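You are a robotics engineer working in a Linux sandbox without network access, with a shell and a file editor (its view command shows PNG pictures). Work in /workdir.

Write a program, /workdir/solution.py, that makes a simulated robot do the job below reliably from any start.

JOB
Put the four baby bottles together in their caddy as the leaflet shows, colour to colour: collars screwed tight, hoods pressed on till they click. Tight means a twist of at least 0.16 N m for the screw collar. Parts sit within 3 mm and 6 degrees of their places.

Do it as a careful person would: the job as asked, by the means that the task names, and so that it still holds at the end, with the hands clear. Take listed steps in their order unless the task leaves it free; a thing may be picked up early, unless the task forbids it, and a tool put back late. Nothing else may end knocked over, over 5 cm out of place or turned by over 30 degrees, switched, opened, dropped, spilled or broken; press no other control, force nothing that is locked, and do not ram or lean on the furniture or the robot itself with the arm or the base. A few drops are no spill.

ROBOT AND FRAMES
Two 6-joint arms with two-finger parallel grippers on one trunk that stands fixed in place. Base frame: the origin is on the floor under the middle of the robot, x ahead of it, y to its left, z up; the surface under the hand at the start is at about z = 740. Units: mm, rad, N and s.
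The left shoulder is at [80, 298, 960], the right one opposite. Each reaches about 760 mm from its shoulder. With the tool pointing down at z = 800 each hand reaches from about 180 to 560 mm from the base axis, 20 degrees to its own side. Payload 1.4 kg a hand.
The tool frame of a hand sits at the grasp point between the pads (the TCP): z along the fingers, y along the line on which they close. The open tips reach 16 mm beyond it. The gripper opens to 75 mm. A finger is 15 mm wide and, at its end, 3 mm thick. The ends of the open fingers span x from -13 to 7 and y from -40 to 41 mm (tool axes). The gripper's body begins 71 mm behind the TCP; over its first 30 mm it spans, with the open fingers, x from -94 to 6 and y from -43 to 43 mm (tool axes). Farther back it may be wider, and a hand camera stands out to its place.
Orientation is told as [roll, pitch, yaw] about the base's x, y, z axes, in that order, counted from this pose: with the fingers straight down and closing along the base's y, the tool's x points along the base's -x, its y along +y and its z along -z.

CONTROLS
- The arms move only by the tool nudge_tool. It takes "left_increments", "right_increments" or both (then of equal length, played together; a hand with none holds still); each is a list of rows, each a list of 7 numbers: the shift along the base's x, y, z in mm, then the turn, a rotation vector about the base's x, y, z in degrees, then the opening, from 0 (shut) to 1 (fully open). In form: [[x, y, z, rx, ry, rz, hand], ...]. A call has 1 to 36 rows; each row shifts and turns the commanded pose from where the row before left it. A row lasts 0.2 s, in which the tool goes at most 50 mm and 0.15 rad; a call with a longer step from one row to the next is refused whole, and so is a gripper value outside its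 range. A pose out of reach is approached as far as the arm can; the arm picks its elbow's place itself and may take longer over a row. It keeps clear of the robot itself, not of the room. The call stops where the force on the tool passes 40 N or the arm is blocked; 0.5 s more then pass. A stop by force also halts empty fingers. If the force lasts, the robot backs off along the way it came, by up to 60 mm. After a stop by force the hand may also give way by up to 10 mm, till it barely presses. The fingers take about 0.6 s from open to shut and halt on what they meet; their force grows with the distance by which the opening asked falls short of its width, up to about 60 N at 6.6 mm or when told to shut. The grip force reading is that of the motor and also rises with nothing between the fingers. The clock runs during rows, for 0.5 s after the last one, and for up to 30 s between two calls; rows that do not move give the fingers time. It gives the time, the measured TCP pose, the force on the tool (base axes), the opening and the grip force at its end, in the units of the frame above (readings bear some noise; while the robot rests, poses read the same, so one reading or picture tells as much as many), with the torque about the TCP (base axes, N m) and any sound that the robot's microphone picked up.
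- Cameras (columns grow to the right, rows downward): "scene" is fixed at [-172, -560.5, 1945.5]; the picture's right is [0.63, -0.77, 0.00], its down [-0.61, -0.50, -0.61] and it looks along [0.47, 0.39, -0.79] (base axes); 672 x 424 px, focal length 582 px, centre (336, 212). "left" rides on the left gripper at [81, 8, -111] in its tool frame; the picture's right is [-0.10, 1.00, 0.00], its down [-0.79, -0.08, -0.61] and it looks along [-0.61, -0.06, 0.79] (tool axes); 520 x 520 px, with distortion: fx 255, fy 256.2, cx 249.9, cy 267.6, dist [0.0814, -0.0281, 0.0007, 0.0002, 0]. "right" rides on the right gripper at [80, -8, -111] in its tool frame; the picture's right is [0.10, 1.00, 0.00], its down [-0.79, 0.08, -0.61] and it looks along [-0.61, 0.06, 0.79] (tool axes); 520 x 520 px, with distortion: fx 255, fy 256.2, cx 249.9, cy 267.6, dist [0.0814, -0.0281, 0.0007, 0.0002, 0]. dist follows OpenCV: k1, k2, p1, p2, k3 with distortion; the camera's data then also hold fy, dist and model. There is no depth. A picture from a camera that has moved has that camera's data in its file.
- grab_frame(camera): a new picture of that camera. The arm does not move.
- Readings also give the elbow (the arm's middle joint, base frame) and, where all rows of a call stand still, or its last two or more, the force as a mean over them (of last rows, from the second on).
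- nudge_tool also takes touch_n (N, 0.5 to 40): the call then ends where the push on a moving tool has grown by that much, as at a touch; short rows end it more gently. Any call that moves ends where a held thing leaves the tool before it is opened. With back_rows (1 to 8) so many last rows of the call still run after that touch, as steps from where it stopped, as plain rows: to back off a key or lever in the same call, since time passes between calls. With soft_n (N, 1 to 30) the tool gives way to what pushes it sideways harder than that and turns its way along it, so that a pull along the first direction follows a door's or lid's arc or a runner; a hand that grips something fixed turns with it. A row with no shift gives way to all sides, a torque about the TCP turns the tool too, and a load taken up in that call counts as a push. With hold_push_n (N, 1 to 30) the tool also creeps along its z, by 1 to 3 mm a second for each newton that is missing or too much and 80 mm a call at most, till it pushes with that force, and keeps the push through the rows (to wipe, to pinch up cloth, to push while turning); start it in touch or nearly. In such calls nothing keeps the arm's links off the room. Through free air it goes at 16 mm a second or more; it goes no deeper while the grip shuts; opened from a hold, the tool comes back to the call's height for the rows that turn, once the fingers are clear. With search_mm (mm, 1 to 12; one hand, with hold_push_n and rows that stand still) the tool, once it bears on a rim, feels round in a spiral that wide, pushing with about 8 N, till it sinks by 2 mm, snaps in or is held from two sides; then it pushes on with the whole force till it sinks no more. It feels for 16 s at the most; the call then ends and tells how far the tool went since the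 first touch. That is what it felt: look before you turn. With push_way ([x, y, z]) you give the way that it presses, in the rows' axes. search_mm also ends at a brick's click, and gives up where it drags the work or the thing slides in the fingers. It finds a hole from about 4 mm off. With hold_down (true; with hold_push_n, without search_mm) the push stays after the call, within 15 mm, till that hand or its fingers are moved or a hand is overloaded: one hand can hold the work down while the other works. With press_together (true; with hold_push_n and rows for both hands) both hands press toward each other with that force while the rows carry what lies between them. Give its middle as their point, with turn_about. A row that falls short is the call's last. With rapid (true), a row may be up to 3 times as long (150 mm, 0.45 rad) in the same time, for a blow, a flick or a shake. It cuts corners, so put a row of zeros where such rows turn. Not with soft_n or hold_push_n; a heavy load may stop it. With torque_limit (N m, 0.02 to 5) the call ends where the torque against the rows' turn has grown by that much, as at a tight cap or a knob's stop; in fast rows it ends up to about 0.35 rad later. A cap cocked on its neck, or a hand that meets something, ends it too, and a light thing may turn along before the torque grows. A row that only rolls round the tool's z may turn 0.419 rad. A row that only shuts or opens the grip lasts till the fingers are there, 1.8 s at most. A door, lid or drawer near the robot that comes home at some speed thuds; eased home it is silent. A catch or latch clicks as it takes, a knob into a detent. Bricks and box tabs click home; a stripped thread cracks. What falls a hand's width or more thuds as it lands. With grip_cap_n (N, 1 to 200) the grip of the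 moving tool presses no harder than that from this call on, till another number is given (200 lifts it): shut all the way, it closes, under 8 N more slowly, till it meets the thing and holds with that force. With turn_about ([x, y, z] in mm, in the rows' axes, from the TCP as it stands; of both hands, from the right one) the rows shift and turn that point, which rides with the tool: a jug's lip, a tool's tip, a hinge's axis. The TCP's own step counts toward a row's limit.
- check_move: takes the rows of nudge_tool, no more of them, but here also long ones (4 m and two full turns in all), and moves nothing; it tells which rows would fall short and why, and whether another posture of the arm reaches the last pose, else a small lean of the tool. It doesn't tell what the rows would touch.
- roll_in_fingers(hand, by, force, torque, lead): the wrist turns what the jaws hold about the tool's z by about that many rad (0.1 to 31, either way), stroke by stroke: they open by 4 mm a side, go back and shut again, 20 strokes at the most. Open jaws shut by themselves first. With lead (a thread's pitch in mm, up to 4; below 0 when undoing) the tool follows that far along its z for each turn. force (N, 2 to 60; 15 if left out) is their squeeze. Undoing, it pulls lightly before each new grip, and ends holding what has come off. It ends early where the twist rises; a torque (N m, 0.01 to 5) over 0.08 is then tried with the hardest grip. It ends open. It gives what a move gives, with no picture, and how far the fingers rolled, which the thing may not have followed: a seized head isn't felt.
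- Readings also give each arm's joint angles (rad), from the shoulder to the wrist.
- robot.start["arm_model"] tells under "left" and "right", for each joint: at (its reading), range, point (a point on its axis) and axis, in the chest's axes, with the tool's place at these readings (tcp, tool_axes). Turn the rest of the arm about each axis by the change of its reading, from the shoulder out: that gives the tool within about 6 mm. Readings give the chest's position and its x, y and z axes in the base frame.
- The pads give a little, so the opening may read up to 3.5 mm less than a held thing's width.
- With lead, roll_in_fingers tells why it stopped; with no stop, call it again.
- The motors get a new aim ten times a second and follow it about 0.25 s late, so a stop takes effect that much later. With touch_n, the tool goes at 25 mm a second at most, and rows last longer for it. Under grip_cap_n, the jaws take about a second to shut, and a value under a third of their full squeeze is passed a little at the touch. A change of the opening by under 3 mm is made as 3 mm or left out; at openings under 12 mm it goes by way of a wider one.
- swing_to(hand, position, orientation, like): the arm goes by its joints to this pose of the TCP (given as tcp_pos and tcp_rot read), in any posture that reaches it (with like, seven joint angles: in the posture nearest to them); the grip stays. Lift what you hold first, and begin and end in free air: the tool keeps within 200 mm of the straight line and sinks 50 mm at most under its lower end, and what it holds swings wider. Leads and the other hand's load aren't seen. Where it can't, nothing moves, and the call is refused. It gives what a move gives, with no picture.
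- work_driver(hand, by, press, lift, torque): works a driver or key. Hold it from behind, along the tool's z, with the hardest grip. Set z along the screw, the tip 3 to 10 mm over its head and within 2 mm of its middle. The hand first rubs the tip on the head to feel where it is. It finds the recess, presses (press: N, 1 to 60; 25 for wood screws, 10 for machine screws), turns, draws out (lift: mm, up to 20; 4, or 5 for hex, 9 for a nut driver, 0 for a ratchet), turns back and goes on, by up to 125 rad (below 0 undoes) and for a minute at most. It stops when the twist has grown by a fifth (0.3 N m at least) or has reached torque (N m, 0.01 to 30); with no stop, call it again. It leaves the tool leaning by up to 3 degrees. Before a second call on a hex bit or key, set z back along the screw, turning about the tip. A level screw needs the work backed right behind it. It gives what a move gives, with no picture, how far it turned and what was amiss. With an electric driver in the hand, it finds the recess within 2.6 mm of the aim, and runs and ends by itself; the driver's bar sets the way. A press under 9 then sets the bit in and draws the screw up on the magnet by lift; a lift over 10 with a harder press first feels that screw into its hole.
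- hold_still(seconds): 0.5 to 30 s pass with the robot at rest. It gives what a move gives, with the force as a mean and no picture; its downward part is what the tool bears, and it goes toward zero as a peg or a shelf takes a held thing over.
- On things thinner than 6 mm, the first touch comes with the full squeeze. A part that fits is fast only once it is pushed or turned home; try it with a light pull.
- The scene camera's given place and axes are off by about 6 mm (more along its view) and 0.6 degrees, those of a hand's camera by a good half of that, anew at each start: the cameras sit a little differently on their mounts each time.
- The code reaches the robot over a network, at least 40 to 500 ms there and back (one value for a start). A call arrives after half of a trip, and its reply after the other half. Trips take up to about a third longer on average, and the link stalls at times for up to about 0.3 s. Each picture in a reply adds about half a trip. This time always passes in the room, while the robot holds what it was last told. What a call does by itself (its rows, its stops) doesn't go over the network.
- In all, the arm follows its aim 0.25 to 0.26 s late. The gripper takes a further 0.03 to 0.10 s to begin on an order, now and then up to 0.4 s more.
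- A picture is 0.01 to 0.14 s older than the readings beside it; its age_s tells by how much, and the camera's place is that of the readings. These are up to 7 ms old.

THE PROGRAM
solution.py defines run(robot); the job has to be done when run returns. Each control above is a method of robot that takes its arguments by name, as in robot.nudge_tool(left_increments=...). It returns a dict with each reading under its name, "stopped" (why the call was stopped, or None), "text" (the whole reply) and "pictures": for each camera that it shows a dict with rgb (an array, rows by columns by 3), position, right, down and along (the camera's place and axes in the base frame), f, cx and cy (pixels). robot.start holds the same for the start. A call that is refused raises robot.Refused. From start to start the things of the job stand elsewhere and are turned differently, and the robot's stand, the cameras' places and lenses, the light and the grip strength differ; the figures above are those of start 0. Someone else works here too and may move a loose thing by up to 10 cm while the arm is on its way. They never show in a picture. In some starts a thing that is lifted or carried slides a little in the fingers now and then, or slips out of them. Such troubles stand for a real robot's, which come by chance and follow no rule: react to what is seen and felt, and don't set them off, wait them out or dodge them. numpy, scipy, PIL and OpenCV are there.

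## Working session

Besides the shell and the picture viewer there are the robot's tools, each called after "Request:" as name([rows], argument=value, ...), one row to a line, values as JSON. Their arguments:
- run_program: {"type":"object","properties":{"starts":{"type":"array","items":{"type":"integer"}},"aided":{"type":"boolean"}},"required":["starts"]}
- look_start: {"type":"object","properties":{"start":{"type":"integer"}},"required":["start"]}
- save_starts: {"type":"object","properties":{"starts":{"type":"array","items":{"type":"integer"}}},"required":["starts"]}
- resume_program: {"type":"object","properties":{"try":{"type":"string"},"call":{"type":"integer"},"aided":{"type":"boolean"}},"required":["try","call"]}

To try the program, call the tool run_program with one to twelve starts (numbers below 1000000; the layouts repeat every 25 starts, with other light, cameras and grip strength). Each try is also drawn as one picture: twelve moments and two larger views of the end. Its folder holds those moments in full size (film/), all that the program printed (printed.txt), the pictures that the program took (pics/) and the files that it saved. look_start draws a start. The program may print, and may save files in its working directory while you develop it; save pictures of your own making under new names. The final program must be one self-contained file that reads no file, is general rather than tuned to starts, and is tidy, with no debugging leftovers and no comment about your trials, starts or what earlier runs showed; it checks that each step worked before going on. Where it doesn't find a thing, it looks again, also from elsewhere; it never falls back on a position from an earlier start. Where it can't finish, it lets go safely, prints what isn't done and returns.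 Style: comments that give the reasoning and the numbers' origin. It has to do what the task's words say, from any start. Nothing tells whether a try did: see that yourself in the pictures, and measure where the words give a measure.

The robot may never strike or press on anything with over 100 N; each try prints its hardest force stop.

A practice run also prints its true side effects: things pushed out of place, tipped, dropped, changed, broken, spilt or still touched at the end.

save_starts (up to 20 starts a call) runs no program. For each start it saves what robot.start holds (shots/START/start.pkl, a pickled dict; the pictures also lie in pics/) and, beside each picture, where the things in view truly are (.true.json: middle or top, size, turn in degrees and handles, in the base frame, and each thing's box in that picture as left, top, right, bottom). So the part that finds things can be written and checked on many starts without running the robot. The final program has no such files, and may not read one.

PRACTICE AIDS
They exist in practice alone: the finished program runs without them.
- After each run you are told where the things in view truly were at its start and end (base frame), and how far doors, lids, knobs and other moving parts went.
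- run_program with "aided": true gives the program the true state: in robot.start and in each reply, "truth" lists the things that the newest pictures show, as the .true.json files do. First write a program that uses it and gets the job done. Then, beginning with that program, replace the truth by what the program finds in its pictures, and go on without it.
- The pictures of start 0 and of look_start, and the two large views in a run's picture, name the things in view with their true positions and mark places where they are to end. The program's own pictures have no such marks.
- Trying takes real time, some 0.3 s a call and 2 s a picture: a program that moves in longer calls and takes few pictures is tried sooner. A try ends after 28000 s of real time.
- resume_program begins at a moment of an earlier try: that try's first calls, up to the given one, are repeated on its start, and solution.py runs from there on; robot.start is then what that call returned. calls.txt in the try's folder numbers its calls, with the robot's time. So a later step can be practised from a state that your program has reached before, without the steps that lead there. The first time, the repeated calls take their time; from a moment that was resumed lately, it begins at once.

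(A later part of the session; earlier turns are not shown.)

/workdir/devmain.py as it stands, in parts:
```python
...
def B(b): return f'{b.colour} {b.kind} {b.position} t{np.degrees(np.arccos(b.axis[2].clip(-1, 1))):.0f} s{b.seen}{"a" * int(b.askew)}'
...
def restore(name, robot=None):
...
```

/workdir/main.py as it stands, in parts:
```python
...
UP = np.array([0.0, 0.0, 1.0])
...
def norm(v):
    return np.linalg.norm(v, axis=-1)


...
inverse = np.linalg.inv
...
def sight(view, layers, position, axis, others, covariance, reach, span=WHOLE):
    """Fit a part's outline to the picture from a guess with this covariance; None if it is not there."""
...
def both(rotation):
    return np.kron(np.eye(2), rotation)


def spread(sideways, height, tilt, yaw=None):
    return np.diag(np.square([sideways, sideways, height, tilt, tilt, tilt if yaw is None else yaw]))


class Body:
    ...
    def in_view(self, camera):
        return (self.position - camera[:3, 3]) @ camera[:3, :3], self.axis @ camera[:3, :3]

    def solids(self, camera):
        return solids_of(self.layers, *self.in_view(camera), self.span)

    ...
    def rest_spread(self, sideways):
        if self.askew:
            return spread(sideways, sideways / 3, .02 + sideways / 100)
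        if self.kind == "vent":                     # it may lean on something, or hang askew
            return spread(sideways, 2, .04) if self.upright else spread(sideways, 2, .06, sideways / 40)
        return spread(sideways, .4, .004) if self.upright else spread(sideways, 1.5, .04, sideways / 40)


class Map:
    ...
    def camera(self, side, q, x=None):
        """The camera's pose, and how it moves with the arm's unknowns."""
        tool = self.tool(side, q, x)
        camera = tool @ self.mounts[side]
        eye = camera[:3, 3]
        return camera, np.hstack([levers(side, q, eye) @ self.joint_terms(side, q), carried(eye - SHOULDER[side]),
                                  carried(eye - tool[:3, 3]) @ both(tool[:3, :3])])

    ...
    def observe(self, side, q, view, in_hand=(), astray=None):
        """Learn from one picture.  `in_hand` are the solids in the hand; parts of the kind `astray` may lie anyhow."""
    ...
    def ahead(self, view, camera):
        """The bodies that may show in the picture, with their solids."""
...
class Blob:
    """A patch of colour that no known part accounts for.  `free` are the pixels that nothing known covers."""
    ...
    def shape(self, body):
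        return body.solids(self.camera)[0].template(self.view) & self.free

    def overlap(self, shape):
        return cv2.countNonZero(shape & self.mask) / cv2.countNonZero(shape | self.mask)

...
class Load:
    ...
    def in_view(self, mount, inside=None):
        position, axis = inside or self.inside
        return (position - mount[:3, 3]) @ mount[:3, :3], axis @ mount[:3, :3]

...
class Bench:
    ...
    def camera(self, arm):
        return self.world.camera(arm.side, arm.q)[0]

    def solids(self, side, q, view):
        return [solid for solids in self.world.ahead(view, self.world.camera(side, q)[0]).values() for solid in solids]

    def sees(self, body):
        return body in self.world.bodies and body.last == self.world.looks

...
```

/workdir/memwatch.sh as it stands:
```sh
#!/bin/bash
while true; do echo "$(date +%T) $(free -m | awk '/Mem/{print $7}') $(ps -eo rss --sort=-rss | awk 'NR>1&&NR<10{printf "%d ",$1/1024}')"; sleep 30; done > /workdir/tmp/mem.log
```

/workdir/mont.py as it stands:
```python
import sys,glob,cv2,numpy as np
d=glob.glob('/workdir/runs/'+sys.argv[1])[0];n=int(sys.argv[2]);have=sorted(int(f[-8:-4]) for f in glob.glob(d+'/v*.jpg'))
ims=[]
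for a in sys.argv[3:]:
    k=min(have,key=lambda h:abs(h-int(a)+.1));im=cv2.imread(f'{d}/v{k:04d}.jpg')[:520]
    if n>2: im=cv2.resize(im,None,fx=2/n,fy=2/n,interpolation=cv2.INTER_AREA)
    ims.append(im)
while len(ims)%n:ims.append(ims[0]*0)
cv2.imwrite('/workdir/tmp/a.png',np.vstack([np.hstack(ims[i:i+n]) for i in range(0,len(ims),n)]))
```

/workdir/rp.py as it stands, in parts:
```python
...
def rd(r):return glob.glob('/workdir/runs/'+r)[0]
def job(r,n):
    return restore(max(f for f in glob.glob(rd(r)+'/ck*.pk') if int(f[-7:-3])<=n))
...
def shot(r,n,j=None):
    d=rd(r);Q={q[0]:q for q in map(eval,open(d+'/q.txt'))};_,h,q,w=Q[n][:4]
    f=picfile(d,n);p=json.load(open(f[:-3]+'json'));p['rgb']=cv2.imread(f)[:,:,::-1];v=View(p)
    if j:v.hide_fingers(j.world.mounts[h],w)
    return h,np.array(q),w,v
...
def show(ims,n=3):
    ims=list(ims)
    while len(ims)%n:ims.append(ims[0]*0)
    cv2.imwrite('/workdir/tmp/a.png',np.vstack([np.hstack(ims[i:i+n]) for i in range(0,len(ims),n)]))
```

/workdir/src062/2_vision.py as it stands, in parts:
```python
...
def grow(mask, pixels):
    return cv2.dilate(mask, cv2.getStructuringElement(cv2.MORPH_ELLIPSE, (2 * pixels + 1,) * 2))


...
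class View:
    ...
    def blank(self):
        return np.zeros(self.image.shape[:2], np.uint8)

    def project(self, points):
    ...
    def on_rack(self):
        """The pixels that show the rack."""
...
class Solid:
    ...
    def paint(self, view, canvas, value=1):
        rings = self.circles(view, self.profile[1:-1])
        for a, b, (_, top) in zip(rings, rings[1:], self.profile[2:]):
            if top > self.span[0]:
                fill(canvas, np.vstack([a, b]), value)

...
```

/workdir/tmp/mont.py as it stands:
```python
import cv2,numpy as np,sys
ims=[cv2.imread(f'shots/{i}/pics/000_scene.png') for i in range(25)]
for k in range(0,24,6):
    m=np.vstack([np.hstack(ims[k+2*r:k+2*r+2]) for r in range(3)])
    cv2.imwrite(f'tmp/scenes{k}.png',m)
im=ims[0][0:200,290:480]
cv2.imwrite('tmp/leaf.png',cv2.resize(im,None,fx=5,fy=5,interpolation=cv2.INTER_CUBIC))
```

Request:
run_program(starts=[40,43,31,35,47,26], aided=true)

```text
start 40: the program ran to its end; ended at 2498 s after 1135 calls; force stops 0; side effects: none; picture: runs/063_start40/film.png
truly, at the start (base frame, mm): bottle caddy middle [532.0, 10.0, 756.0], turned -90.0 degrees; baby bottle middle [557.0, 498.0, 790.0], turned -59.0 degrees; vent tube middle [419.0, -496.0, 753.0], turned -160.0 degrees; teat middle [493.0, -238.0, 760.0], turned -175.0 degrees; baby bottle middle [559.0, 333.0, 790.0], turned 19.0 degrees; vent tube middle [488.0, -497.0, 755.0], turned 10.0 degrees; teat middle [393.0, -123.0, 760.0], turned -179.0 degrees; baby bottle middle [502.0, 242.0, 790.0], turned 72.0 degrees; vent tube middle [597.0, -236.0, 753.0], turned -133.0 degrees; teat middle [619.0, -293.0, 760.0], turned -106.0 degrees; baby bottle middle [806.0, 329.0, 790.0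], turned 125.0 degrees; vent tube middle [522.0, -342.0, 753.0], turned -41.0 degrees; teat middle [615.0, -155.0, 760.0], turned 162.0 degrees; screw collar middle [305.0, -294.0, 749.0], turned -21.0 degrees; bottle hood middle [434.0, 397.0, 764.0], turned -26.0 degrees; screw collar middle [406.0, -219.0, 749.0], turned 149.0 degrees
truly, at the end (base frame, mm): bottle caddy middle [493.0, 13.0, 756.0], turned -89.0 degrees; baby bottle middle [490.0, 135.0, 798.0], turned -74.0 degrees; baby bottle middle [491.0, 55.0, 798.0], turned 128.0 degrees; vent tube middle [490.0, 135.0, 816.0], turned 162.0 degrees; baby bottle middle [495.0, -28.0, 798.0], turned 58.0 degrees; vent tube middle [495.0, -29.0, 816.0], turned 116.0 degrees; baby bottle middle [494.0, -111.0, 798.0], turned 179.0 degrees; vent tube middle [492.0, 55.0, 816.0], turned -83.0 degrees; screw collar middle [490.0, 135.0, 846.0], turned -92.0 degrees; bottle hood middle [490.0, 135.0, 873.0], turned -57.0 degrees; screw collar middle [491.0, 55.0, 846.0], turned 149.0 degrees; bottle hood middle [491.0, 55.0, 873.0], turned 31.0 degrees; screw collar middle [495.0, -28.0, 846.0], turned 2.0 degrees; bottle hood middle [495.0, -28.0, 873.0], turned -55.0 degrees; screw collar middle [494.0, -111.0, 846.0], turned 16.0 degrees; bottle hood middle [494.0, -111.0, 873.0], turned -85.0 degrees
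Trying again: the right arm stopped: out of reach.
Trying again: the purple collar is not where it was.
Trying again: the fingers closed to 47 mm on the purple collar.
END calls 1135 clock 2498 real 1365 wait 1184

start 43: the program ran to its end; ended at 3207 s after 1496 calls; force stops 0; side effects: none; picture: runs/063_start43/film.png
truly, at the start (base frame, mm): bottle caddy middle [520.0, 76.0, 756.0], turned -89.0 degrees; baby bottle middle [557.0, 361.0, 790.0], turned -158.0 degrees; vent tube middle [368.0, -251.0, 753.0], turned -179.0 degrees; teat middle [442.0, -158.0, 760.0], turned 23.0 degrees; baby bottle middle [404.0, 267.0, 790.0], turned 19.0 degrees; vent tube middle [410.0, -237.0, 753.0], turned 19.0 degrees; teat middle [647.0, -244.0, 760.0], turned 67.0 degrees; baby bottle middle [335.0, 465.0, 790.0], turned 107.0 degrees; vent tube middle [691.0, -364.0, 753.0], turned -105.0 degrees; teat middle [625.0, -60.0, 760.0], turned 106.0 degrees; baby bottle middle [459.0, 439.0, 790.0], turned -170.0 degrees; vent tube middle [289.0, -330.0, 753.0], turned 155.0 degrees; screw collar middle [377.0, 61.0, 749.0], turned -21.0 degrees; bottle hood middle [412.0, 182.0, 764.0], turned 174.0 degrees; screw collar middle [573.0, -152.0, 749.0], turned 77.0 degrees; bottle hood middle [319.0, 306.0, 764.0], turned -75.0 degrees
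truly, at the end (base frame, mm): bottle caddy middle [490.0, 82.0, 756.0], turned -95.0 degrees; baby bottle middle [500.0, 206.0, 798.0], turned -121.0 degrees; vent tube middle [494.0, 125.0, 816.0], turned -37.0 degrees; baby bottle middle [493.0, 124.0, 798.0], turned 146.0 degrees; vent tube middle [479.0, -40.0, 816.0], turned 81.0 degrees; baby bottle middle [488.0, 42.0, 798.0], turned -109.0 degrees; vent tube middle [500.0, 206.0, 816.0], turned 100.0 degrees; baby bottle middle [479.0, -40.0, 798.0], turned -100.0 degrees; vent tube middle [488.0, 42.0, 816.0], turned 172.0 degrees; screw collar middle [500.0, 206.0, 846.0], turned -78.0 degrees; bottle hood middle [500.0, 206.0, 873.0], turned 158.0 degrees; screw collar middle [493.0, 124.0, 846.0], turned 90.0 degrees; bottle hood middle [493.0, 124.0, 873.0], turned -120.0 degrees; screw collar middle [488.0, 42.0, 846.0], turned 174.0 degrees; bottle hood middle [488.0, 42.0, 873.0], turned -33.0 degrees; screw collar middle [479.0, -40.0, 846.0], turned -63.0 degrees
Trying again: the left arm stopped: stopped in row 14 (left hand): the held thing left the tool; the commanded pose is now the measured one.
Trying again: the yellow bottle is not where it was.
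Trying again: the left arm stopped: stopped in row 15 (left hand): the arm was blocked; the commanded pose is now the measured one.
Trying again: the left arm stopped: something is in the way.
Trying again: the left arm stopped: something is in the way.
Trying again: the left arm stopped: something is in the way.
Trying again: the left arm stopped: stopped in row 14 (left hand): the arm was blocked; the commanded pose is now the measured one.
Trying again: the left arm stopped: something is in the way.
Trying again: the left arm stopped: something is in the way.
Trying again: the yellow bottle is not where it was.
Trying again: the yellow bottle is not where it was.
Trying again: the yellow bottle is not where it was.
Trying again: the tan teat is not where it was.
Trying again: the tan teat is not where it was.
Trying again: the tan teat is not where it was.
Trying again: the tan teat is not where it was.
Trying again: the tan teat is not where it was.
Trying again: the caddy is not where it was.
END calls 1496 clock 3207 real 1820 wait 1525

start 31: the program ran to its end; ended at 2298 s after 775 calls; force stops 0; side effects: none; picture: runs/063_start31/film.png
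truly, at the start (base frame, mm): bottle caddy middle [392.0, -91.0, 756.0], turned -179.0 degrees; baby bottle middle [495.0, 445.0, 790.0], turned 118.0 degrees; vent tube middle [580.0, -424.0, 753.0], turned -147.0 degrees; teat middle [377.0, -182.0, 760.0], turned 54.0 degrees; baby bottle middle [450.0, 71.0, 790.0], turned 27.0 degrees; vent tube middle [307.0, -516.0, 753.0], turned -136.0 degrees; teat middle [520.0, -304.0, 760.0], turned -18.0 degrees; baby bottle middle [712.0, 316.0, 790.0], turned 110.0 degrees; vent tube middle [315.0, -382.0, 753.0], turned 98.0 degrees; teat middle [551.0, 36.0, 760.0], turned 78.0 degrees; baby bottle middle [411.0, 212.0, 790.0], turned -144.0 degrees; vent tube middle [405.0, -512.0, 753.0], turned -61.0 degrees; teat middle [537.0, -533.0, 760.0], turned -23.0 degrees; screw collar middle [279.0, -307.0, 749.0], turned 81.0 degrees; bottle hood middle [566.0, 278.0, 764.0], turned -168.0 degrees; screw collar middle [395.0, -283.0, 749.0], turned -29.0 degrees
truly, at the end (base frame, mm): bottle caddy middle [392.0, -91.0, 756.0], turned -179.0 degrees; baby bottle middle [514.0, -87.0, 798.0], turned 73.0 degrees; vent tube middle [580.0, -424.0, 753.0], turned -147.0 degrees; teat middle [377.0, -182.0, 760.0], turned 54.0 degrees; baby bottle middle [433.0, -90.0, 798.0], turned 12.0 degrees; vent tube middle [307.0, -516.0, 753.0], turned -136.0 degrees; teat middle [520.0, -304.0, 760.0], turned -18.0 degrees; baby bottle middle [350.0, -93.0, 798.0], turned 8.0 degrees; vent tube middle [315.0, -382.0, 753.0], turned 98.0 degrees; teat middle [551.0, 36.0, 760.0], turned 78.0 degrees; baby bottle middle [268.0, -92.0, 798.0], turned 164.0 degrees; vent tube middle [405.0, -512.0, 753.0], turned -61.0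 degrees; teat middle [537.0, -533.0, 760.0], turned -23.0 degrees; screw collar middle [279.0, -307.0, 749.0], turned 81.0 degrees; bottle hood middle [566.0, 278.0, 764.0], turned -168.0 degrees; screw collar middle [395.0, -283.0, 749.0], turned -29.0 degrees
Trying again: the caddy was not found.
Trying again: the left arm stopped: stopped in row 26 (left hand): the held thing left the tool; the commanded pose is now the measured one.
Trying again: a bottle is missing.
Trying again: a bottle is missing.
Trying again: a bottle is missing.
Trying again: a bottle is missing.
Trying again: a bottle is missing.
Trying again: a bottle is missing.
Trying again: a bottle is missing.
Trying again: a bottle is missing.
Trying again: a bottle is missing.
Trying again: a bottle is missing.
Trying again: a bottle is missing.
Trying again: a bottle is missing.
Trying again: a bottle is missing.
Trying again: a bottle is missing.
Trying again: a bottle is missing.
Trying again: a bottle is missing.
Trying again: a bottle is missing.
Trying again: a bottle is missing.
Giving up: too many tries went wrong.
Not done on the teal bottle: vent, teat, collar, hood.
Not done on the pink bottle: vent, teat, collar, hood.
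Not done on the yellow bottle: bottle, vent, teat, collar, hood.
Not done on the purple bottle: vent, teat, collar, hood.
END calls 775 clock 2297 real 989 wait 723

start 35: the program ran to its end; ended at 2194 s after 1162 calls; force stops 0; side effects: none; picture: runs/063_start35/film.png
truly, at the start (base frame, mm): bottle caddy middle [612.0, -35.0, 756.0], turned -80.0 degrees; baby bottle middle [459.0, 403.0, 790.0], turned 92.0 degrees; vent tube middle [434.0, -370.0, 755.0], turned -167.0 degrees; teat middle [450.0, -33.0, 760.0], turned -107.0 degrees; baby bottle middle [457.0, 209.0, 790.0], turned -93.0 degrees; vent tube middle [555.0, -501.0, 753.0], turned -21.0 degrees; teat middle [487.0, -246.0, 760.0], turned -172.0 degrees; baby bottle middle [378.0, 235.0, 790.0], turned -178.0 degrees; vent tube middle [636.0, -483.0, 753.0], turned -70.0 degrees; teat middle [728.0, -379.0, 760.0], turned -76.0 degrees; baby bottle middle [528.0, 321.0, 790.0], turned 31.0 degrees; vent tube middle [365.0, -531.0, 753.0], turned 123.0 degrees; teat middle [450.0, -543.0, 760.0], turned -160.0 degrees; screw collar middle [350.0, -334.0, 749.0], turned 94.0 degrees; bottle hood middle [613.0, 302.0, 764.0], turned 170.0 degrees; screw collar middle [455.0, -151.0, 749.0], turned -2.0 degrees
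truly, at the end (base frame, mm): bottle caddy middle [586.0, -20.0, 756.0], turned -98.0 degrees; baby bottle middle [601.0, 102.0, 798.0], turned -178.0 degrees; vent tube middle [580.0, -60.0, 816.0], turned -153.0 degrees; baby bottle middle [593.0, 21.0, 798.0], turned 5.0 degrees; vent tube middle [592.0, 21.0, 816.0], turned -161.0 degrees; baby bottle middle [580.0, -61.0, 798.0], turned -166.0 degrees; baby bottle middle [568.0, -141.0, 798.0], turned 44.0 degrees; teat middle [568.0, -141.0, 870.0], turned -74.0 degrees; screw collar middle [601.0, 102.0, 846.0], turned 39.0 degrees; bottle hood middle [601.0, 102.0, 873.0], turned 130.0 degrees; screw collar middle [593.0, 21.0, 846.0], turned -58.0 degrees; bottle hood middle [593.0, 21.0, 873.0], turned 165.0 degrees; screw collar middle [580.0, -61.0, 846.0], turned 89.0 degrees; bottle hood middle [580.0, -61.0, 873.0], turned 61.0 degrees; screw collar middle [568.0, -141.0, 846.0], turned 1.0 degrees; bottle hood middle [568.0, -141.0, 874.0], turned 30.0 degrees
Trying again: the caddy is not where it was.
END calls 1162 clock 2194 real 1315 wait 1140

start 47: the program ran to its end; ended at 2926 s after 1470 calls; force stops 0; side effects: none; picture: runs/063_start47/film.png
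truly, at the start (base frame, mm): bottle caddy middle [628.0, -81.0, 756.0], turned -94.0 degrees; baby bottle middle [568.0, 260.0, 790.0], turned 13.0 degrees; vent tube middle [469.0, -411.0, 755.0], turned -173.0 degrees; teat middle [480.0, -561.0, 760.0], turned -53.0 degrees; baby bottle middle [344.0, 69.0, 790.0], turned -6.0 degrees; vent tube middle [685.0, -422.0, 753.0], turned 28.0 degrees; teat middle [547.0, -303.0, 760.0], turned -86.0 degrees; baby bottle middle [457.0, 236.0, 790.0], turned -30.0 degrees; vent tube middle [335.0, -258.0, 753.0], turned 16.0 degrees; teat middle [700.0, -513.0, 760.0], turned 37.0 degrees; baby bottle middle [432.0, 136.0, 790.0], turned 95.0 degrees; vent tube middle [366.0, -489.0, 753.0], turned 154.0 degrees; teat middle [369.0, -372.0, 760.0], turned -122.0 degrees; screw collar middle [367.0, -171.0, 749.0], turned -134.0 degrees; bottle hood middle [635.0, 183.0, 764.0], turned -93.0 degrees; screw collar middle [422.0, -290.0, 749.0], turned 133.0 degrees
truly, at the end (base frame, mm): bottle caddy middle [630.0, -90.0, 756.0], turned -97.0 degrees; baby bottle middle [643.0, 32.0, 798.0], turned 66.0 degrees; baby bottle middle [634.0, -51.0, 798.0], turned 77.0 degrees; baby bottle middle [624.0, -132.0, 798.0], turned -98.0 degrees; vent tube middle [642.0, 31.0, 816.0], turned -158.0 degrees; baby bottle middle [615.0, -212.0, 798.0], turned 131.0 degrees; screw collar middle [643.0, 32.0, 846.0], turned 165.0 degrees; bottle hood middle [643.0, 32.0, 873.0], turned -136.0 degrees; screw collar middle [634.0, -51.0, 846.0], turned 99.0 degrees; bottle hood middle [634.0, -51.0, 873.0], turned 117.0 degrees; screw collar middle [624.0, -132.0, 846.0], turned -86.0 degrees; bottle hood middle [624.0,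 -132.0, 874.0], turned -20.0 degrees; screw collar middle [615.0, -212.0, 846.0], turned -23.0 degrees; bottle hood middle [615.0, -212.0, 874.0], turned -120.0 degrees; drying stand middle [505.0, -443.0, 780.0], turned -90.0 degrees
Trying again: the purple collar is not where it was.
END calls 1470 clock 2926 real 1655 wait 1457

start 26: the program ran to its end; ended at 1880 s after 832 calls; force stops 0; side effects: none; picture: runs/063_start26/film.png
truly, at the start (base frame, mm): bottle caddy middle [546.0, 72.0, 756.0], turned -91.0 degrees; baby bottle middle [448.0, 56.0, 790.0], turned -24.0 degrees; vent tube middle [573.0, -410.0, 753.0], turned -154.0 degrees; teat middle [759.0, -341.0, 760.0], turned 165.0 degrees; baby bottle middle [389.0, 439.0, 790.0], turned 174.0 degrees; vent tube middle [423.0, -374.0, 753.0], turned -104.0 degrees; teat middle [445.0, -34.0, 760.0], turned -82.0 degrees; baby bottle middle [686.0, 243.0, 790.0], turned -163.0 degrees; vent tube middle [497.0, -397.0, 753.0], turned -75.0 degrees; teat middle [670.0, -3.0, 760.0], turned 117.0 degrees; baby bottle middle [512.0, 466.0, 790.0], turned 55.0 degrees; vent tube middle [369.0, -297.0, 753.0], turned -87.0 degrees; teat middle [556.0, -146.0, 760.0], turned 21.0 degrees; screw collar middle [359.0, -146.0, 749.0], turned 83.0 degrees; bottle hood middle [403.0, 306.0, 764.0], turned 78.0 degrees; screw collar middle [484.0, -197.0, 749.0], turned 3.0 degrees
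truly, at the end (base frame, mm): bottle caddy middle [515.0, 83.0, 756.0], turned -101.0 degrees; baby bottle middle [536.0, 204.0, 798.0], turned -1.0 degrees; teat middle [720.0, 162.0, 752.0], turned -100.0 degrees; baby bottle middle [523.0, 125.0, 798.0], turned 107.0 degrees; teat middle [492.0, -38.0, 870.0], turned -51.0 degrees; baby bottle middle [507.0, 42.0, 798.0], turned -171.0 degrees; teat middle [509.0, 42.0, 870.0], turned 124.0 degrees; baby bottle middle [493.0, -39.0, 798.0], turned -5.0 degrees; vent tube middle [523.0, 125.0, 816.0], turned 66.0 degrees; teat middle [536.0, 204.0, 870.0], turned 32.0 degrees; screw collar middle [359.0, -146.0, 749.0], turned 83.0 degrees; bottle hood middle [403.0, 306.0, 764.0], turned 78.0 degrees; screw collar middle [484.0, -197.0, 749.0], turned 3.0 degrees; bottle hood middle [640.0, 383.0, 764.0], turned 100.0 degrees; screw collar middle [348.0, -7.0, 749.0], turned 64.0 degrees; bottle hood middle [590.0, 299.0, 764.0], turned 11.0 degrees
Trying again: the caddy was not found.
Trying again: the tan teat is not where it was.
Trying again: the tan teat is not where it was.
Trying again: a teat is missing.
Trying again: the right arm stopped: stopped in row 5 (right hand): the held thing left the tool; the commanded pose is now the measured one.
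Trying again: there is no way to stand the tan teat up.
Trying again: there is no way to stand the tan teat up.
Trying again: there is no way to stand the tan teat up.
Trying again: there is no way to stand the tan teat up.
Trying again: there is no way to stand the tan teat up.
Trying again: there is no way to stand the tan teat up.
Trying again: there is no way to stand the tan teat up.
Trying again: there is no way to stand the tan teat up.
Trying again: there is no way to stand the tan teat up.
Trying again: there is no way to stand the tan teat up.
Trying again: there is no way to stand the tan teat up.
Trying again: there is no way to stand the tan teat up.
Trying again: there is no way to stand the tan teat up.
Giving up: too many tries went wrong.
Not done on the teal bottle: collar, hood.
Not done on the pink bottle: teat, collar, hood.
Not done on the yellow bottle: collar, hood.
Not done on the purple bottle: collar, hood.
END calls 832 clock 1880 real 1115 wait 711
```

```bash
cd /workdir && tail -3 tmp/mem.log; awk '{print $2}' tmp/mem.log | sort -n | head -1; W=200 ./lg 063_start31 0 215 'TROUBLE|END|!!|seated|haul| caddy \[|==|take|found|put q' | uniq | cut -c1-170 | head -60
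```

```text
 36 73 == find_all 23 real 35 wait 25
 69 174 TROUBLE the caddy was not found
 69 174 == find_all 23 real 76 wait 55
 101 269 found {'bottle': 4, 'vent': 4, 'teat': 4, 'collar': 4, 'hood': 4} 24
 101 269 == fit bottle real 114 wait 83
 101 269 == caddy [386.5 -89.2] [498, 424, 354, 291]
 101 269 == fit bottle real 114 wait 83
 101 269 take grip 55 lean 6.0 open 75 cost 0.0 0.0 seat [263.5 -92.7 747.9] [0. 0. 1.]
 114 298 put q [108. 85. 123. 94. 152. -3.] [263.5 -92.7 747.9] [0. 0. 1.]
 125 322 == fit bottle real 140 wait 104
 125 322 seated True [-0.3 1.2 8.1] purple bottle [263.9 -91.6 747.9] t0 s2
 125 322 == fit bottle real 140 wait 104
 125 322 take grip 55 lean 18.0 open 75 cost 0.1 0.1 seat [428.2 -88.3 748.] [0. 0. 1.]
 137 354 put q [54. 56. 173. 49. 160. -4.] [428.2 -88.3 748.] [0. 0. 1.]
 155 389 == fit bottle real 175 wait 134
 155 389 seated True [0.1 0.2 7.8] pink bottle [427.9 -88.4 747.8] t0 s2
 155 389 == fit bottle real 175 wait 134
 155 389 take grip 55 lean 36.0 open 75 cost 0.3 0.3 seat [509.6 -86.4 748.1] [0. 0. 1.]
 167 416 put q [74. 101. 103. 48. 173. 22.] [509.6 -86.4 748.1] [0. 0. 1.]
 184 455 == fit bottle real 206 wait 162
 184 455 seated True [-0.2 1. 7.5] teal bottle [509.9 -85. 747.8] t0 s2
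 184 455 == fit bottle real 207 wait 162
 184 455 take grip 55 lean 42.0 open 75 cost 0.6 0.4 seat [346.1 -90.2 748.5] [0. 0. 1.]
 195 477 put q [81. 60. 180. 13. 105. -68.] [346.1 -90.2 748.5] [0. 0. 1.]
 196 486 !! stopped in row 26 (left hand): the held thing left the tool; the commanded pose is now the measured one []
 196 486 TROUBLE the left arm stopped: stopped in row 26 (left hand): the held thing left the tool; the commanded pose is now the measured one
 198 489 == fit bottle real 222 wait 175tail: cannot open 'tmp/mem.log' for reading: No such file or directory
awk: fatal: cannot open file `tmp/mem.log' for reading: No such file or directory
```

```bash
cd /workdir && W=220 ./lg 063_start31 184 260 '.' | cut -c1-200 | head -50; ./py mont.py 063_start31 4 194 200 203 206 209 212 215 230; pgrep -fa memwatch; ls tmp/mem* 
```

```text
 184 455 look l n6 | +teal cup [510.1 -86. 740.2] t0 s37 T [4.9 -2.9 -0.2] tilt 0 | +teal bottle [509.9 -85. 747.8] t0 s2 T [4.1 -2. 0.2] tilt 0
 184 455 == fit bottle real 206 wait 162
 184 455 seated True [-0.2 1. 7.5] teal bottle [509.9 -85. 747.8] t0 s2
 184 455 seated True [-0.2 1. 7.5] teal bottle [509.9 -85. 747.8] t0 s2
 184 455 == fit bottle real 207 wait 162
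 184 455 search
 184 455 take grip 55 lean 42.0 open 75 cost 0.6 0.4 seat [346.1 -90.2 748.5] [0. 0. 1.]
 184 455 approach left yellow bottle [706.8 319.2 740.2] t0 s25 q [-4. 120. 74. 45. 152. -10.]
 186 461 look l n1 | +yellow bottle [706.8 319.2 740.2] t0 s26 T [5.2 -3.2 -0.2] tilt 0
 189 468 look l n1 | +yellow bottle [706.8 319.2 740.2] t0 s27 T [5.2 -3.2 -0.2] tilt 0
 191 472 look l n1 | +yellow bottle [706.8 319.2 740.2] t0 s28 T [5.2 -3.2 -0.2] tilt 0
 192 472 look l n1 | +yellow bottle [706.8 319.2 740.2] t0 s29 T [5.2 -3.2 -0.2] tilt 0
 193 476 shut 52.7 22.5
 194 477 line [-2.4 0.6 8.5] w 52.7
 195 477 look l n0 load ok in [42.2 -0.5 56.6] a-42.0 w52.7 at [703.6 319.3 756.7] T [4.6 -3.6 -1.7] tilt 1 0.86/87 0.94/160 | Xyellow bottle [706.8 319.2 740.2] t0 s29 T [1.4 -3.5 14.8] tilt 1
 195 477 put q [81. 60. 180. 13. 105. -68.] [346.1 -90.2 748.5] [0. 0. 1.]
 196 486 !! stopped in row 26 (left hand): the held thing left the tool; the commanded pose is now the measured one []
 196 486 TROUBLE the left arm stopped: stopped in row 26 (left hand): the held thing left the tool; the commanded pose is now the measured one
 198 489 == fit bottle real 222 wait 175
 198 489 search
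 201 494 look l n12
 203 498 look l n10
 205 503 look l n7
 207 508 look l n4
 210 518 look r n13
 212 523 look r n7
 214 529 look r n12
 217 538 look l n4
 219 545 look l n2
 222 555 look r n6
 224 560 look r n11
 226 564 look r n6
 229 574 look l n5
 231 580 look l n0
 231 580 TROUBLE a bottle is missing
 231 580 == fit bottle real 267 wait 208
 231 580 search
 233 587 look l n3
 235 592 look l n8
 237 600 look l n1
 240 610 look r n3
 242 616 look r n6
 244 621 look r n10
 246 627 look r n5
 248 632 look r n7
 250 638 look r n7
 253 649 look l n5
 255 654 look l n4
 257 659 look l n10
 259 666 look l n1
tmp/mem.py
```

View /workdir/tmp/a.png

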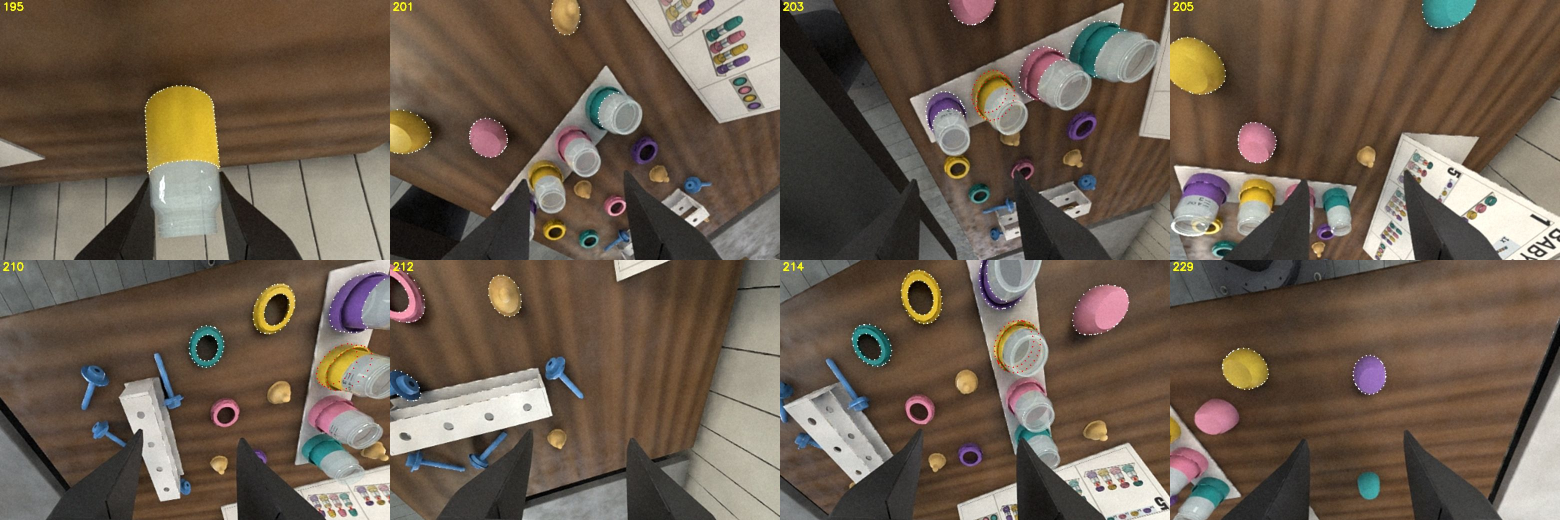

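```bash
cd /workdir && (setsid nohup bash /workdir/memwatch.sh >/dev/null 2>&1 &) ; sleep 2; cat tmp/mem.log; sed -n '/^class Blob/,$p' src/3_map.py; sed -n '/^def sight/,$p' src/2_vision.py
```

```text
class Blob:
    """A patch of colour that no known part accounts for.  `free` are the pixels that nothing known covers."""

    def __init__(self, view, camera, colour, mask, free):
        self.view, self.camera, self.colour, self.mask, self.free = view, camera, colour, mask, free
        self.eye = camera[:3, 3]
        self.centre, self.area = middle_of(mask)

    def ray(self, pixels):
        return unit(self.view.rays(pixels)) @ self.camera[:3, :3].T

    def on_level(self, pixels, height):
        rays = self.ray(pixels)
        return self.eye + rays * ((height - self.eye[2]) / np.minimum(rays[..., 2:], -.05))

    def shape(self, body):
        return body.solids(self.camera)[0].template(self.view) & self.free

    def overlap(self, shape):
        return cv2.countNonZero(shape & self.mask) / cv2.countNonZero(shape | self.mask)

    def resting(self, kind):
        """Guesses, as (overlap, body), of a part that lies on the table in one of its usual ways."""
        for tilt, height in RESTS[kind]:
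            offset = (-15 if tilt else 4) if kind == "vent" else PROFILES[kind][1:-1, 1].mean()
            level = TABLE + height + offset * np.cos(np.radians(tilt))
            spot = self.on_level(self.centre, level)
            if (spot[:2] < WORK_AREA[0]).any() or (spot[:2] > WORK_AREA[1]).any() or norm(spot - self.eye) > 600:
                continue
            axes = [UP]
            if tilt:                                # along the blob, or any way round if the tube is hidden
                flat = self.on_level(np.argwhere(self.mask)[::3, ::-1], level)[:, :2]
                way = np.r_[np.linalg.eigh(np.cov(flat.T))[1][:, 1], 0]
                whole = cv2.countNonZero(grow(self.mask, 4) & (1 - self.free)) == 0
                axes = about(2, np.arange(0, 16, 8 if whole else 1) * np.pi / 8) @ (
                    np.cos(np.radians(tilt)) * UP + np.sin(np.radians(tilt)) * way)
            for axis in axes:
                body = Body(kind, self.colour, spot - offset * axis, axis)
                for _ in range(3):                  # slide it till its pixels' middle is the blob's
                    shape = self.shape(body)
                    centre, area = middle_of(shape)
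                    if not .4 < area / self.area < 2.5:
                        break
                    body.position = body.position + spot - self.on_level(centre, level)
                else:
                    yield self.overlap(shape), body

    def tumbled(self, kind):
        """Guesses of a part that lies in any way, as far off as the blob's size says."""
        offset, ray = 0 if kind == "vent" else PROFILES[kind][1:-1, 1].mean(), self.ray(self.centre)
        start = 1.4 * RADIUS[kind] * self.view.focal[0] / np.sqrt(self.area)
        if self.area < 300 or self.eye[2] + start * ray[2] < TABLE - 120:      # too small, or a drawing
            return
        for axis in AXES:
            middle, body = self.eye + start * ray, Body(kind, self.colour, None, axis, True)
            for _ in range(4):
                body.position = middle - offset * axis
                shape = self.shape(body)
                centre, area = middle_of(shape)
                if area < .1 * self.area:
                    break
                own = self.ray(centre)
                middle = self.eye + (unit(middle - self.eye) + ray - own) * norm(middle - self.eye) * np.sqrt(area / self.area)
            else:
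                highest = 125 if kind == "vent" or axis[2] > .5 else 20     # the rest do not stay up there tipped over
                if -12 < body.lowest() < highest and body.position[0] > WORK_AREA[0, 0] - 40:
                    yield self.overlap(shape), body

    def recognise(self, others, doubt, astray, expected):
        """The part that best explains the blob, and its sighting.  `doubt` (rad) is that of the camera's tilt."""
        def likeliest(guesses, count):
            return [body for overlap, body in sorted(guesses, key=lambda guess: -guess[0])[:count] if overlap > .45]

        def score(body):
            covariance = body.rest_spread(20 if body.askew else 8) + spread(0, 1.5 + 300 * doubt, .02 + doubt)
            into = both(self.camera[:3, :3].T)
            sighting = sight(self.view, body.layers, *body.in_view(self.camera), others, into @ covariance @ into.T, 6, body.span)
            if not sighting or sighting.support < .65 or sighting.count < 22:
                return 0, None, None
            shape = solids_of(body.layers, sighting.position, sighting.axis, body.span)[0].template(self.view)
            fit = sighting.support * self.overlap(shape & self.free)
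            if body.askew and not body.slot:        # a free pose fits many things, so it has to fit better, and whole
                body.position, body.axis = apply(self.camera, sighting.position[None])[0], self.camera[:3, :3] @ sighting.axis
                fit = (fit - .12) * (sighting.count > 35 and not (shape[[0, -1]].any() or shape[:, [0, -1]].any()))
            return fit, body, sighting

        guesses = [guess for kind in KINDS[self.colour] for guess in self.resting(kind)]
        offers = [(.5, None, None), *map(score, likeliest(guesses, 2))]
        offers += map(score, likeliest([(self.overlap(self.shape(body)), body) for body in expected], 2))
        if astray in KINDS[self.colour] and max(offer[0] for offer in offers) < .8:
            offers += map(score, likeliest(self.tumbled(astray), 5))
        return max(offers, key=lambda offer: offer[0])[1:]
def sight(view, layers, position, axis, others, covariance, reach, span=WHOLE):
    """Fit a part's outline to the picture from a guess with this covariance; None if it is not there."""
    start, stiffness = (position, axis), inverse(covariance)
    reaches = [r for r in (12, 9, 6, 4, 3) if r <= reach] + [2.5, 2]
    for step, reach in enumerate(reaches):
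        if step % 2 == 0:                           # between these steps the points ride with the part
            solids = solids_of(layers, position, axis, span)
            # A cup's wall mirrors the white base, so it is used only while there is nothing better.
            outlines = [(s.colour, *open_outline(view, s, others + solids)) for s in solids
                        if s.colour and (s.kind != "cup" or len(layers) == 1)]
            outlines = [outline for outline in outlines if len(outline[1])]
            if sum(len(points) for _, points, _ in outlines) < 14:
                return None
        offsets, scale = np.hstack([find_edges(view, *outline, reach) for outline in outlines])
        found = np.isfinite(offsets)
        if found.sum() < 12:
            return None
        points, normals = (np.vstack(column)[found] for column in list(zip(*outlines))[1:])
        offsets, scale = offsets[found], scale[found]
        # Two more unknowns would else pass for nearness: blur widens the whole outline, and how far
        # a soft part is squeezed is known only to 3 per cent.
        squeeze = (normals @ view.squeeze) * ((points - position) @ view.squeeze)
        rows = np.c_[np.c_[normals, cross(points - position, normals), squeeze] * scale[:, None], np.ones(len(scale))]
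        prior = np.diag(np.r_[np.zeros(6), 1 / .03, 1 / np.hypot(.2, .1 * np.median(scale))] ** 2)
        prior[:6, :6] = stiffness
        drift = np.r_[position - start[0], swing(start[1], axis), 0, 0]
        change = np.zeros(8)
        for _ in range(3):
            # Neighbouring points err alike: an outline counts as 30 points of 0.4 px at the most.
            weights = min(1, 30 / len(rows)) / .4 ** 2 / (1 + ((offsets - rows @ change) / (reach / 3.5)) ** 2)
            information, pull = rows.T @ (rows * weights[:, None]), rows.T @ (weights * offsets)
            change = np.linalg.solve(information + prior, pull - prior @ drift)
        fitted, rotation = (position, axis), turn(change[3:6])
        outlines = [(c, (p - position) @ rotation.T + position + change[:3], n @ rotation.T) for c, p, n in outlines]
        position, axis = position + change[:3], rotation @ axis
    good = abs(offsets - rows @ change) < 1.1
    ways = normals[good]
    if good.sum() < max(12, .5 * len(found)) or np.linalg.eigvalsh(ways.T @ ways)[1] < 1.5:
        return None
    share = information[:6, 6:] @ inverse((information + prior)[6:, 6:])
    strengths, directions = np.linalg.eigh(information[:6, :6] - share @ information[6:, :6])
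    strengths, directions = np.sqrt(np.maximum(strengths[1:], 1e-9)), directions[:, 1:].T  # the spin is not seen
    return Sighting(*fitted, directions * strengths[:, None], directions @ (pull[:6] - share @ pull[6:]) / strengths,
                    good.sum() / len(found), good.sum())
cat: tmp/mem.log: No such file or directory
```

```bash
cd /workdir && cat memwatch.sh; (timeout 2 bash memwatch.sh; cat tmp/mem.log); which ps free setsid; cat > tmp/t.py <<'E'
from rp import *
r='063_start31'
for n in 203,205,210,214,235:
    j=job(r,198);side,q,w,v=shot(r,n,j);W=j.world
    v.in_rack=inverse(j.ground.rack)@W.camera(side,q)[0]
    f=Blob.recognise
    def rec(s,others,doubt,astray,exp):
        res=f(s,others,doubt,astray,exp)
        if s.colour=='yellow':
            print(n,'blob',s.centre,s.area,'->',res[0] and B(res[0]),[round(s.overlap(s.shape(b)),2) for b in exp][:9],len(exp))
            for b in exp:
                if b.axis is UP and abs(b.position[0]-346)<20:
                    into=both(s.camera[:3,:3].T);c=b.rest_spread(8)+spread(0,1.5+300*doubt,.02+doubt)
                    g=sight(s.view,b.layers,*b.in_view(s.camera),others,into@c@into.T,6,b.span);print('   ',g and (g.support,g.count))
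        return res
    Blob.recognise=rec
    W.observe(side,q,v,[],'bottle');Blob.recognise=f
    print(n,[B(b) for b in W.bodies if b.colour=='yellow' and b.kind in('cup','bottle')],j.sees(j.cups['yellow']))
E
./py tmp/t.py
```

```text
#!/bin/bash
while true; do echo "$(date +%T) $(free -m | awk '/Mem/{print $7}') $(ps -eo rss --sort=-rss | awk 'NR>1&&NR<10{printf "%d ",$1/1024}')"; sleep 30; done > /workdir/tmp/mem.log
06:24:58 3577 15 14 4 3 3 3 3 3 
/sbin/ps
/sbin/free
203 ['yellow cup [346.24 -90.17 740.45] t0 s11'] False
205 ['yellow cup [346.16 -90.23 740.48] t0 s11'] False
210 ['yellow cup [346.18 -90.27 740.47] t0 s11'] False
214 ['yellow cup [346.2  -90.28 740.46] t0 s11'] False
235 ['yellow cup [346.11 -90.21 740.5 ] t0 s11'] Falsewhich: no setsid in (/usr/local/sbin:/usr/local/bin:/usr/sbin:/usr/bin:/sbin:/bin)
```

```bash
cd /workdir && cat > tmp/t.py <<'E'
from rp import *
r='063_start31';ims=[]
for n in 203,205,210,214:
    j=job(r,198);side,q,w,v=shot(r,n,j);W=j.world;cam=W.camera(side,q)[0]
    v.in_rack=inverse(j.ground.rack)@cam
    taken=v.blank()
    for b,S in W.ahead(v,cam).items():
        if b.placed:
            for s in S:s.paint(v,taken)
    taken=grow(taken,2);m=v.masks['yellow']
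    im=np.clip(v.image*1.2,0,255).astype(np.uint8)[:,:,::-1].copy()
    im[(m>0)&(taken==0)]=(0,0,255);im[(taken>0)&(grow(1-taken,1)>0)]=255
    c=v.project(j.cups['yellow'].solids(cam)[0].middle[None])[0].astype(int)
    im=cv2.copyMakeBorder(im,80,80,80,80,0);ims.append(cv2.resize(im[c[1]+20:c[1]+160,c[0]+10:c[0]+150],(400,400),interpolation=cv2.INTER_NEAREST))
    print(n,((m>0)&(taken==0)).sum(),j.cups['yellow'].layers,v.on_rack().sum())
show(ims,4)
E
./py tmp/t.py; sed -n '/^def solids_of/,/^def /p;/^class Solid/,/^def /p' src/2_vision.py
```

```text
203 568 [('cup', 'yellow', 0.0)] 3155
205 4451 [('cup', 'yellow', 0.0)] 0
210 1981 [('cup', 'yellow', 0.0)] 7524
214 1971 [('cup', 'yellow', 0.0)] 9573
class Solid:
    """One part at a pose in the camera's axes."""

    def __init__(self, kind, colour, position, axis, span=WHOLE):
        self.kind, self.colour, self.profile = kind, colour, PROFILES[kind]
        self.span = span                            # the heights between which the part is plain to see
        self.pose = along(position, axis)
        self.eye = -position @ self.pose[:3, :3]    # the camera in the part's own axes
        self.rims = (RIMS if self.eye[2] > 0 else RIMS_FROM_BELOW).get(kind, [])
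        bottom, top = self.profile[[0, -1], 1]
        self.middle = position + axis * (bottom + top) / 2
        self.size = np.hypot(RADIUS[kind], (top - bottom) / 2)

    def meets(self, rays, until=np.inf):
        """Which rays from the camera enter the solid before `until` times their length."""
        return self.meets_own(rays @ self.pose[:3, :3], until)

    def meets_own(self, rays, until=np.inf):
        # Along a ray, (distance from the axis)^2 - (a cone's radius)^2 is a parabola in t.
        lower, upper = self.profile[:-1], self.profile[1:]
        rising = upper[:, 1] - lower[:, 1] > 1e-6
        (r0, z0), (r1, z1), eye = lower[rising].T, upper[rising].T, self.eye
        vz = np.where(abs(rays[:, 2:]) < 1e-6, 1e-6, rays[:, 2:])
        t0, t1 = (z0 - eye[2]) / vz, (z1 - eye[2]) / vz
        first, last = np.maximum(np.minimum(t0, t1), 0), np.minimum(np.maximum(t0, t1), until)
        slope = (r1 - r0) / (z1 - z0)
        radius, growth = r0 + slope * (eye[2] - z0), slope * vz
        a = (rays[:, :2] ** 2).sum(1)[:, None] - growth ** 2
        b = (rays[:, :2] @ eye[:2])[:, None] - radius * growth
        c = eye[:2] @ eye[:2] - radius ** 2
        vertex = np.clip(-b / np.where(abs(a) < 1e-9, 1e-9, a), first, last)
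        least = np.minimum.reduce([(a * t + 2 * b) * t + c for t in (first, last, vertex)])
        return ((least < 0) & (first <= last)).any(1)

    def outline(self, step):
        """Points, about `step` apart, where the part's colour ends, and the outward normals there."""
        eye, profile = self.eye, self.profile
        off_axis, towards = np.hypot(eye[0], eye[1]), np.arctan2(eye[1], eye[0])

        def ring(radius, height, angles, tangent=None):
            c, s = np.cos(angles), np.sin(angles)
            points = np.stack([radius * c, radius * s, height + 0 * c], 1)
            way = np.stack([-s, c, 0 * c] if tangent is None else [tangent[0] * c, tangent[0] * s, tangent[1] + 0 * c], 1)
            normals = unit(cross(way, points - eye))
            return points, normals * np.sign(normals[:, 0] * c + normals[:, 1] * s)[:, None]

        def circle(radius, height):
            count = max(8, int(2 * np.pi * radius / step))
            return ring(radius, height, towards + (np.arange(count) + .5) * 2 * np.pi / count)

        pieces = [circle(*corner) for corner in profile[1:-2 if self.kind == "bottle" else -1]]
        for (radius, height), (dr, dz) in zip(profile[1:-2], np.diff(profile[1:-1], axis=0)):
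            grazing = (radius * dz + (eye[2] - height) * dr) / (off_axis * dz + 1e-9)
            if abs(grazing) < 1:                    # the two lines along which the view grazes a cone
                count = max(1, int(np.hypot(dr, dz) / step))
                share = np.tile((np.arange(count) + .5) / count, 2)
                angles = towards + np.repeat([-1, 1], count) * np.arccos(grazing)
                pieces.append(ring(radius + share * dr, height + share * dz, angles, (dr, dz)))
        points, normals = (np.vstack(piece) for piece in zip(*pieces))
        keep = ~self.meets_own(points + .12 * normals - eye)
        pieces = [(points[keep], normals[keep])]
        for radius, height in self.rims:
            points, normals = circle(radius, height)
            keep = np.full(len(points), not -10 < eye[2] < height + 10)
            if self.kind == "bottle":               # the far half of the sleeve's top is behind the clear part
                keep = points[:, :2] @ eye[:2] > 1.15 * radius ** 2
                normals = -normals * np.sign(normals[:, 2:])
            for other_radius, other_height in self.rims:
                if other_height != height:          # of a hole, only what is seen through both rims
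                    through = eye + (points - eye) * (other_height - eye[2]) / (height - eye[2])
                    keep &= norm(through[:, :2]) < other_radius
            pieces.append((points[keep], -normals[keep]))
        points, normals = (np.vstack(piece) for piece in zip(*pieces))
        keep = (points[:, 2] > self.span[0]) & (points[:, 2] < self.span[1])
        return apply(self.pose, points[keep]), normals[keep] @ self.pose[:3, :3].T

    def circles(self, view, circles):
        radius, height = np.array(circles).T[..., None]
        angles = np.linspace(0, 2 * np.pi, 28, endpoint=False)
        points = np.stack([radius * np.cos(angles), radius * np.sin(angles), height + 0 * angles], -1)
        return view.project(apply(self.pose, points))

    def paint(self, view, canvas, value=1):
        rings = self.circles(view, self.profile[1:-1])
        for a, b, (_, top) in zip(rings, rings[1:], self.profile[2:]):
            if top > self.span[0]:
                fill(canvas, np.vstack([a, b]), value)

    def template(self, view):
        """The pixels that show the part's colour when nothing else is in the way."""
        canvas = view.blank()
        self.paint(view, canvas)
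        if self.kind == "bottle":
            if self.eye[2] > 0:
                Solid("clear", None, self.pose[:3, 3], self.pose[:3, 2]).paint(view, canvas, 0)
        elif self.rims and not 0 < self.eye[2] < HEIGHT[self.kind]:
            upper, lower = view.blank(), view.blank()
            for hole, ring in zip((upper, lower), self.circles(view, self.rims)):
                fill(hole, ring)
            canvas &= 1 - (upper & lower)
        return canvas & (1 - view.hidden)


def solids_of(layers, position, axis, span=WHOLE):
def solids_of(layers, position, axis, span=WHOLE):
    """The solids of a part or a stack, given as layers of (kind, colour, height)."""
    layers = layers + [("clear", None, height) for kind, _, height in layers if kind == "bottle"]
    return [Solid(kind, colour, position + height * axis, axis, span) for kind, colour, height in layers]


def open_outline(view, solid, others):
```

View /workdir/tmp/a.png

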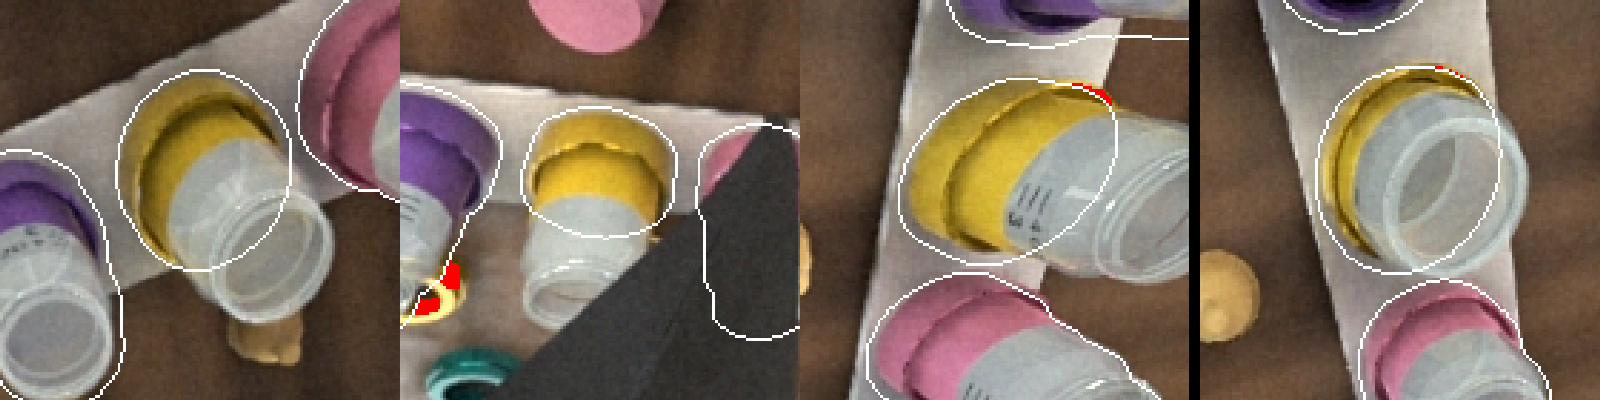

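```bash
cd /workdir && cat > tmp/t.py <<'E'
from rp import *
for r,ns in ('063_start31',(36,69)),('063_start26',(36,69)):
    for f in sorted(glob.glob(rd(r)+'/ck*.pk'))[:3]:
        j=restore(f);print(r,f[-7:-3],len(j.world.bodies),[B(b) for b in j.world.bodies if b.kind=='cup' or b.seen<2 or any(norm((b.position-c.position)[:2])<100 for c in j.world.bodies if c.kind=='cup')])
E
./py tmp/t.py; W=100 ./lg 063_start26 0 110 'TROUBLE|==|found'; (nohup bash /workdir/memwatch.sh >/dev/null 2>&1 &)
```

```text
063_start31 0036 23 ['pink cup [427.63 -88.33 739.7 ] t0 s8', 'teal cup [509.24 -86.24 740.15] t0 s9', 'purple cup [263.5  -92.86 739.61] t0 s5']
063_start31 0069 23 ['pink cup [427.84 -87.9  739.89] t0 s10', 'teal cup [509.56 -85.68 740.1 ] t0 s15', 'purple cup [263.7  -92.69 739.67] t0 s6']
063_start31 0101 24 ['tan teat [ 372.27 -180.22  740.45] t0 s12', 'pink cup [427.58 -87.94 739.99] t0 s14', 'teal cup [509.36 -85.78 740.15] t0 s21', 'purple cup [263.48 -92.67 739.91] t0 s9', 'yellow cup [345.57 -90.29 740.34] t0 s2']
063_start26 0036 23 ['teal cup [536.43 192.76 739.79] t0 s8', 'tan teat [ 543.2  -147.39  739.93] t0 s9', 'pink cup [534.78 110.66 739.9 ] t0 s5', 'purple cup [531.85 -53.08 739.93] t0 s9']
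063_start26 0070 23 ['teal cup [536.61 193.27 739.63] t0 s10', 'tan teat [ 543.42 -146.88  739.9 ] t0 s15', 'pink cup [535.01 111.4  739.72] t0 s8', 'purple cup [532.18 -52.72 739.76] t0 s14']
063_start26 0091 24 ['teal cup [536.57 192.91 739.6 ] t0 s14', 'tan teat [ 543.06 -147.18  740.  ] t0 s19', 'pink cup [534.92 110.94 739.53] t0 s12', 'purple cup [531.96 -53.06 739.69] t0 s18', 'yellow cup [533.57  28.57 739.43] t0 s2']
 36 59 == find_all 23 real 35 wait 23
 70 153 TROUBLE the caddy was not found
 70 153 == find_all 23 real 76 wait 52
 91 213 found {'bottle': 4, 'vent': 4, 'teat': 4, 'collar': 4, 'hood': 4} 24
 91 213 == fit bottle real 103 wait 71
 91 213 == caddy [534.3 69.8] [488, 511, 546, 533]
```

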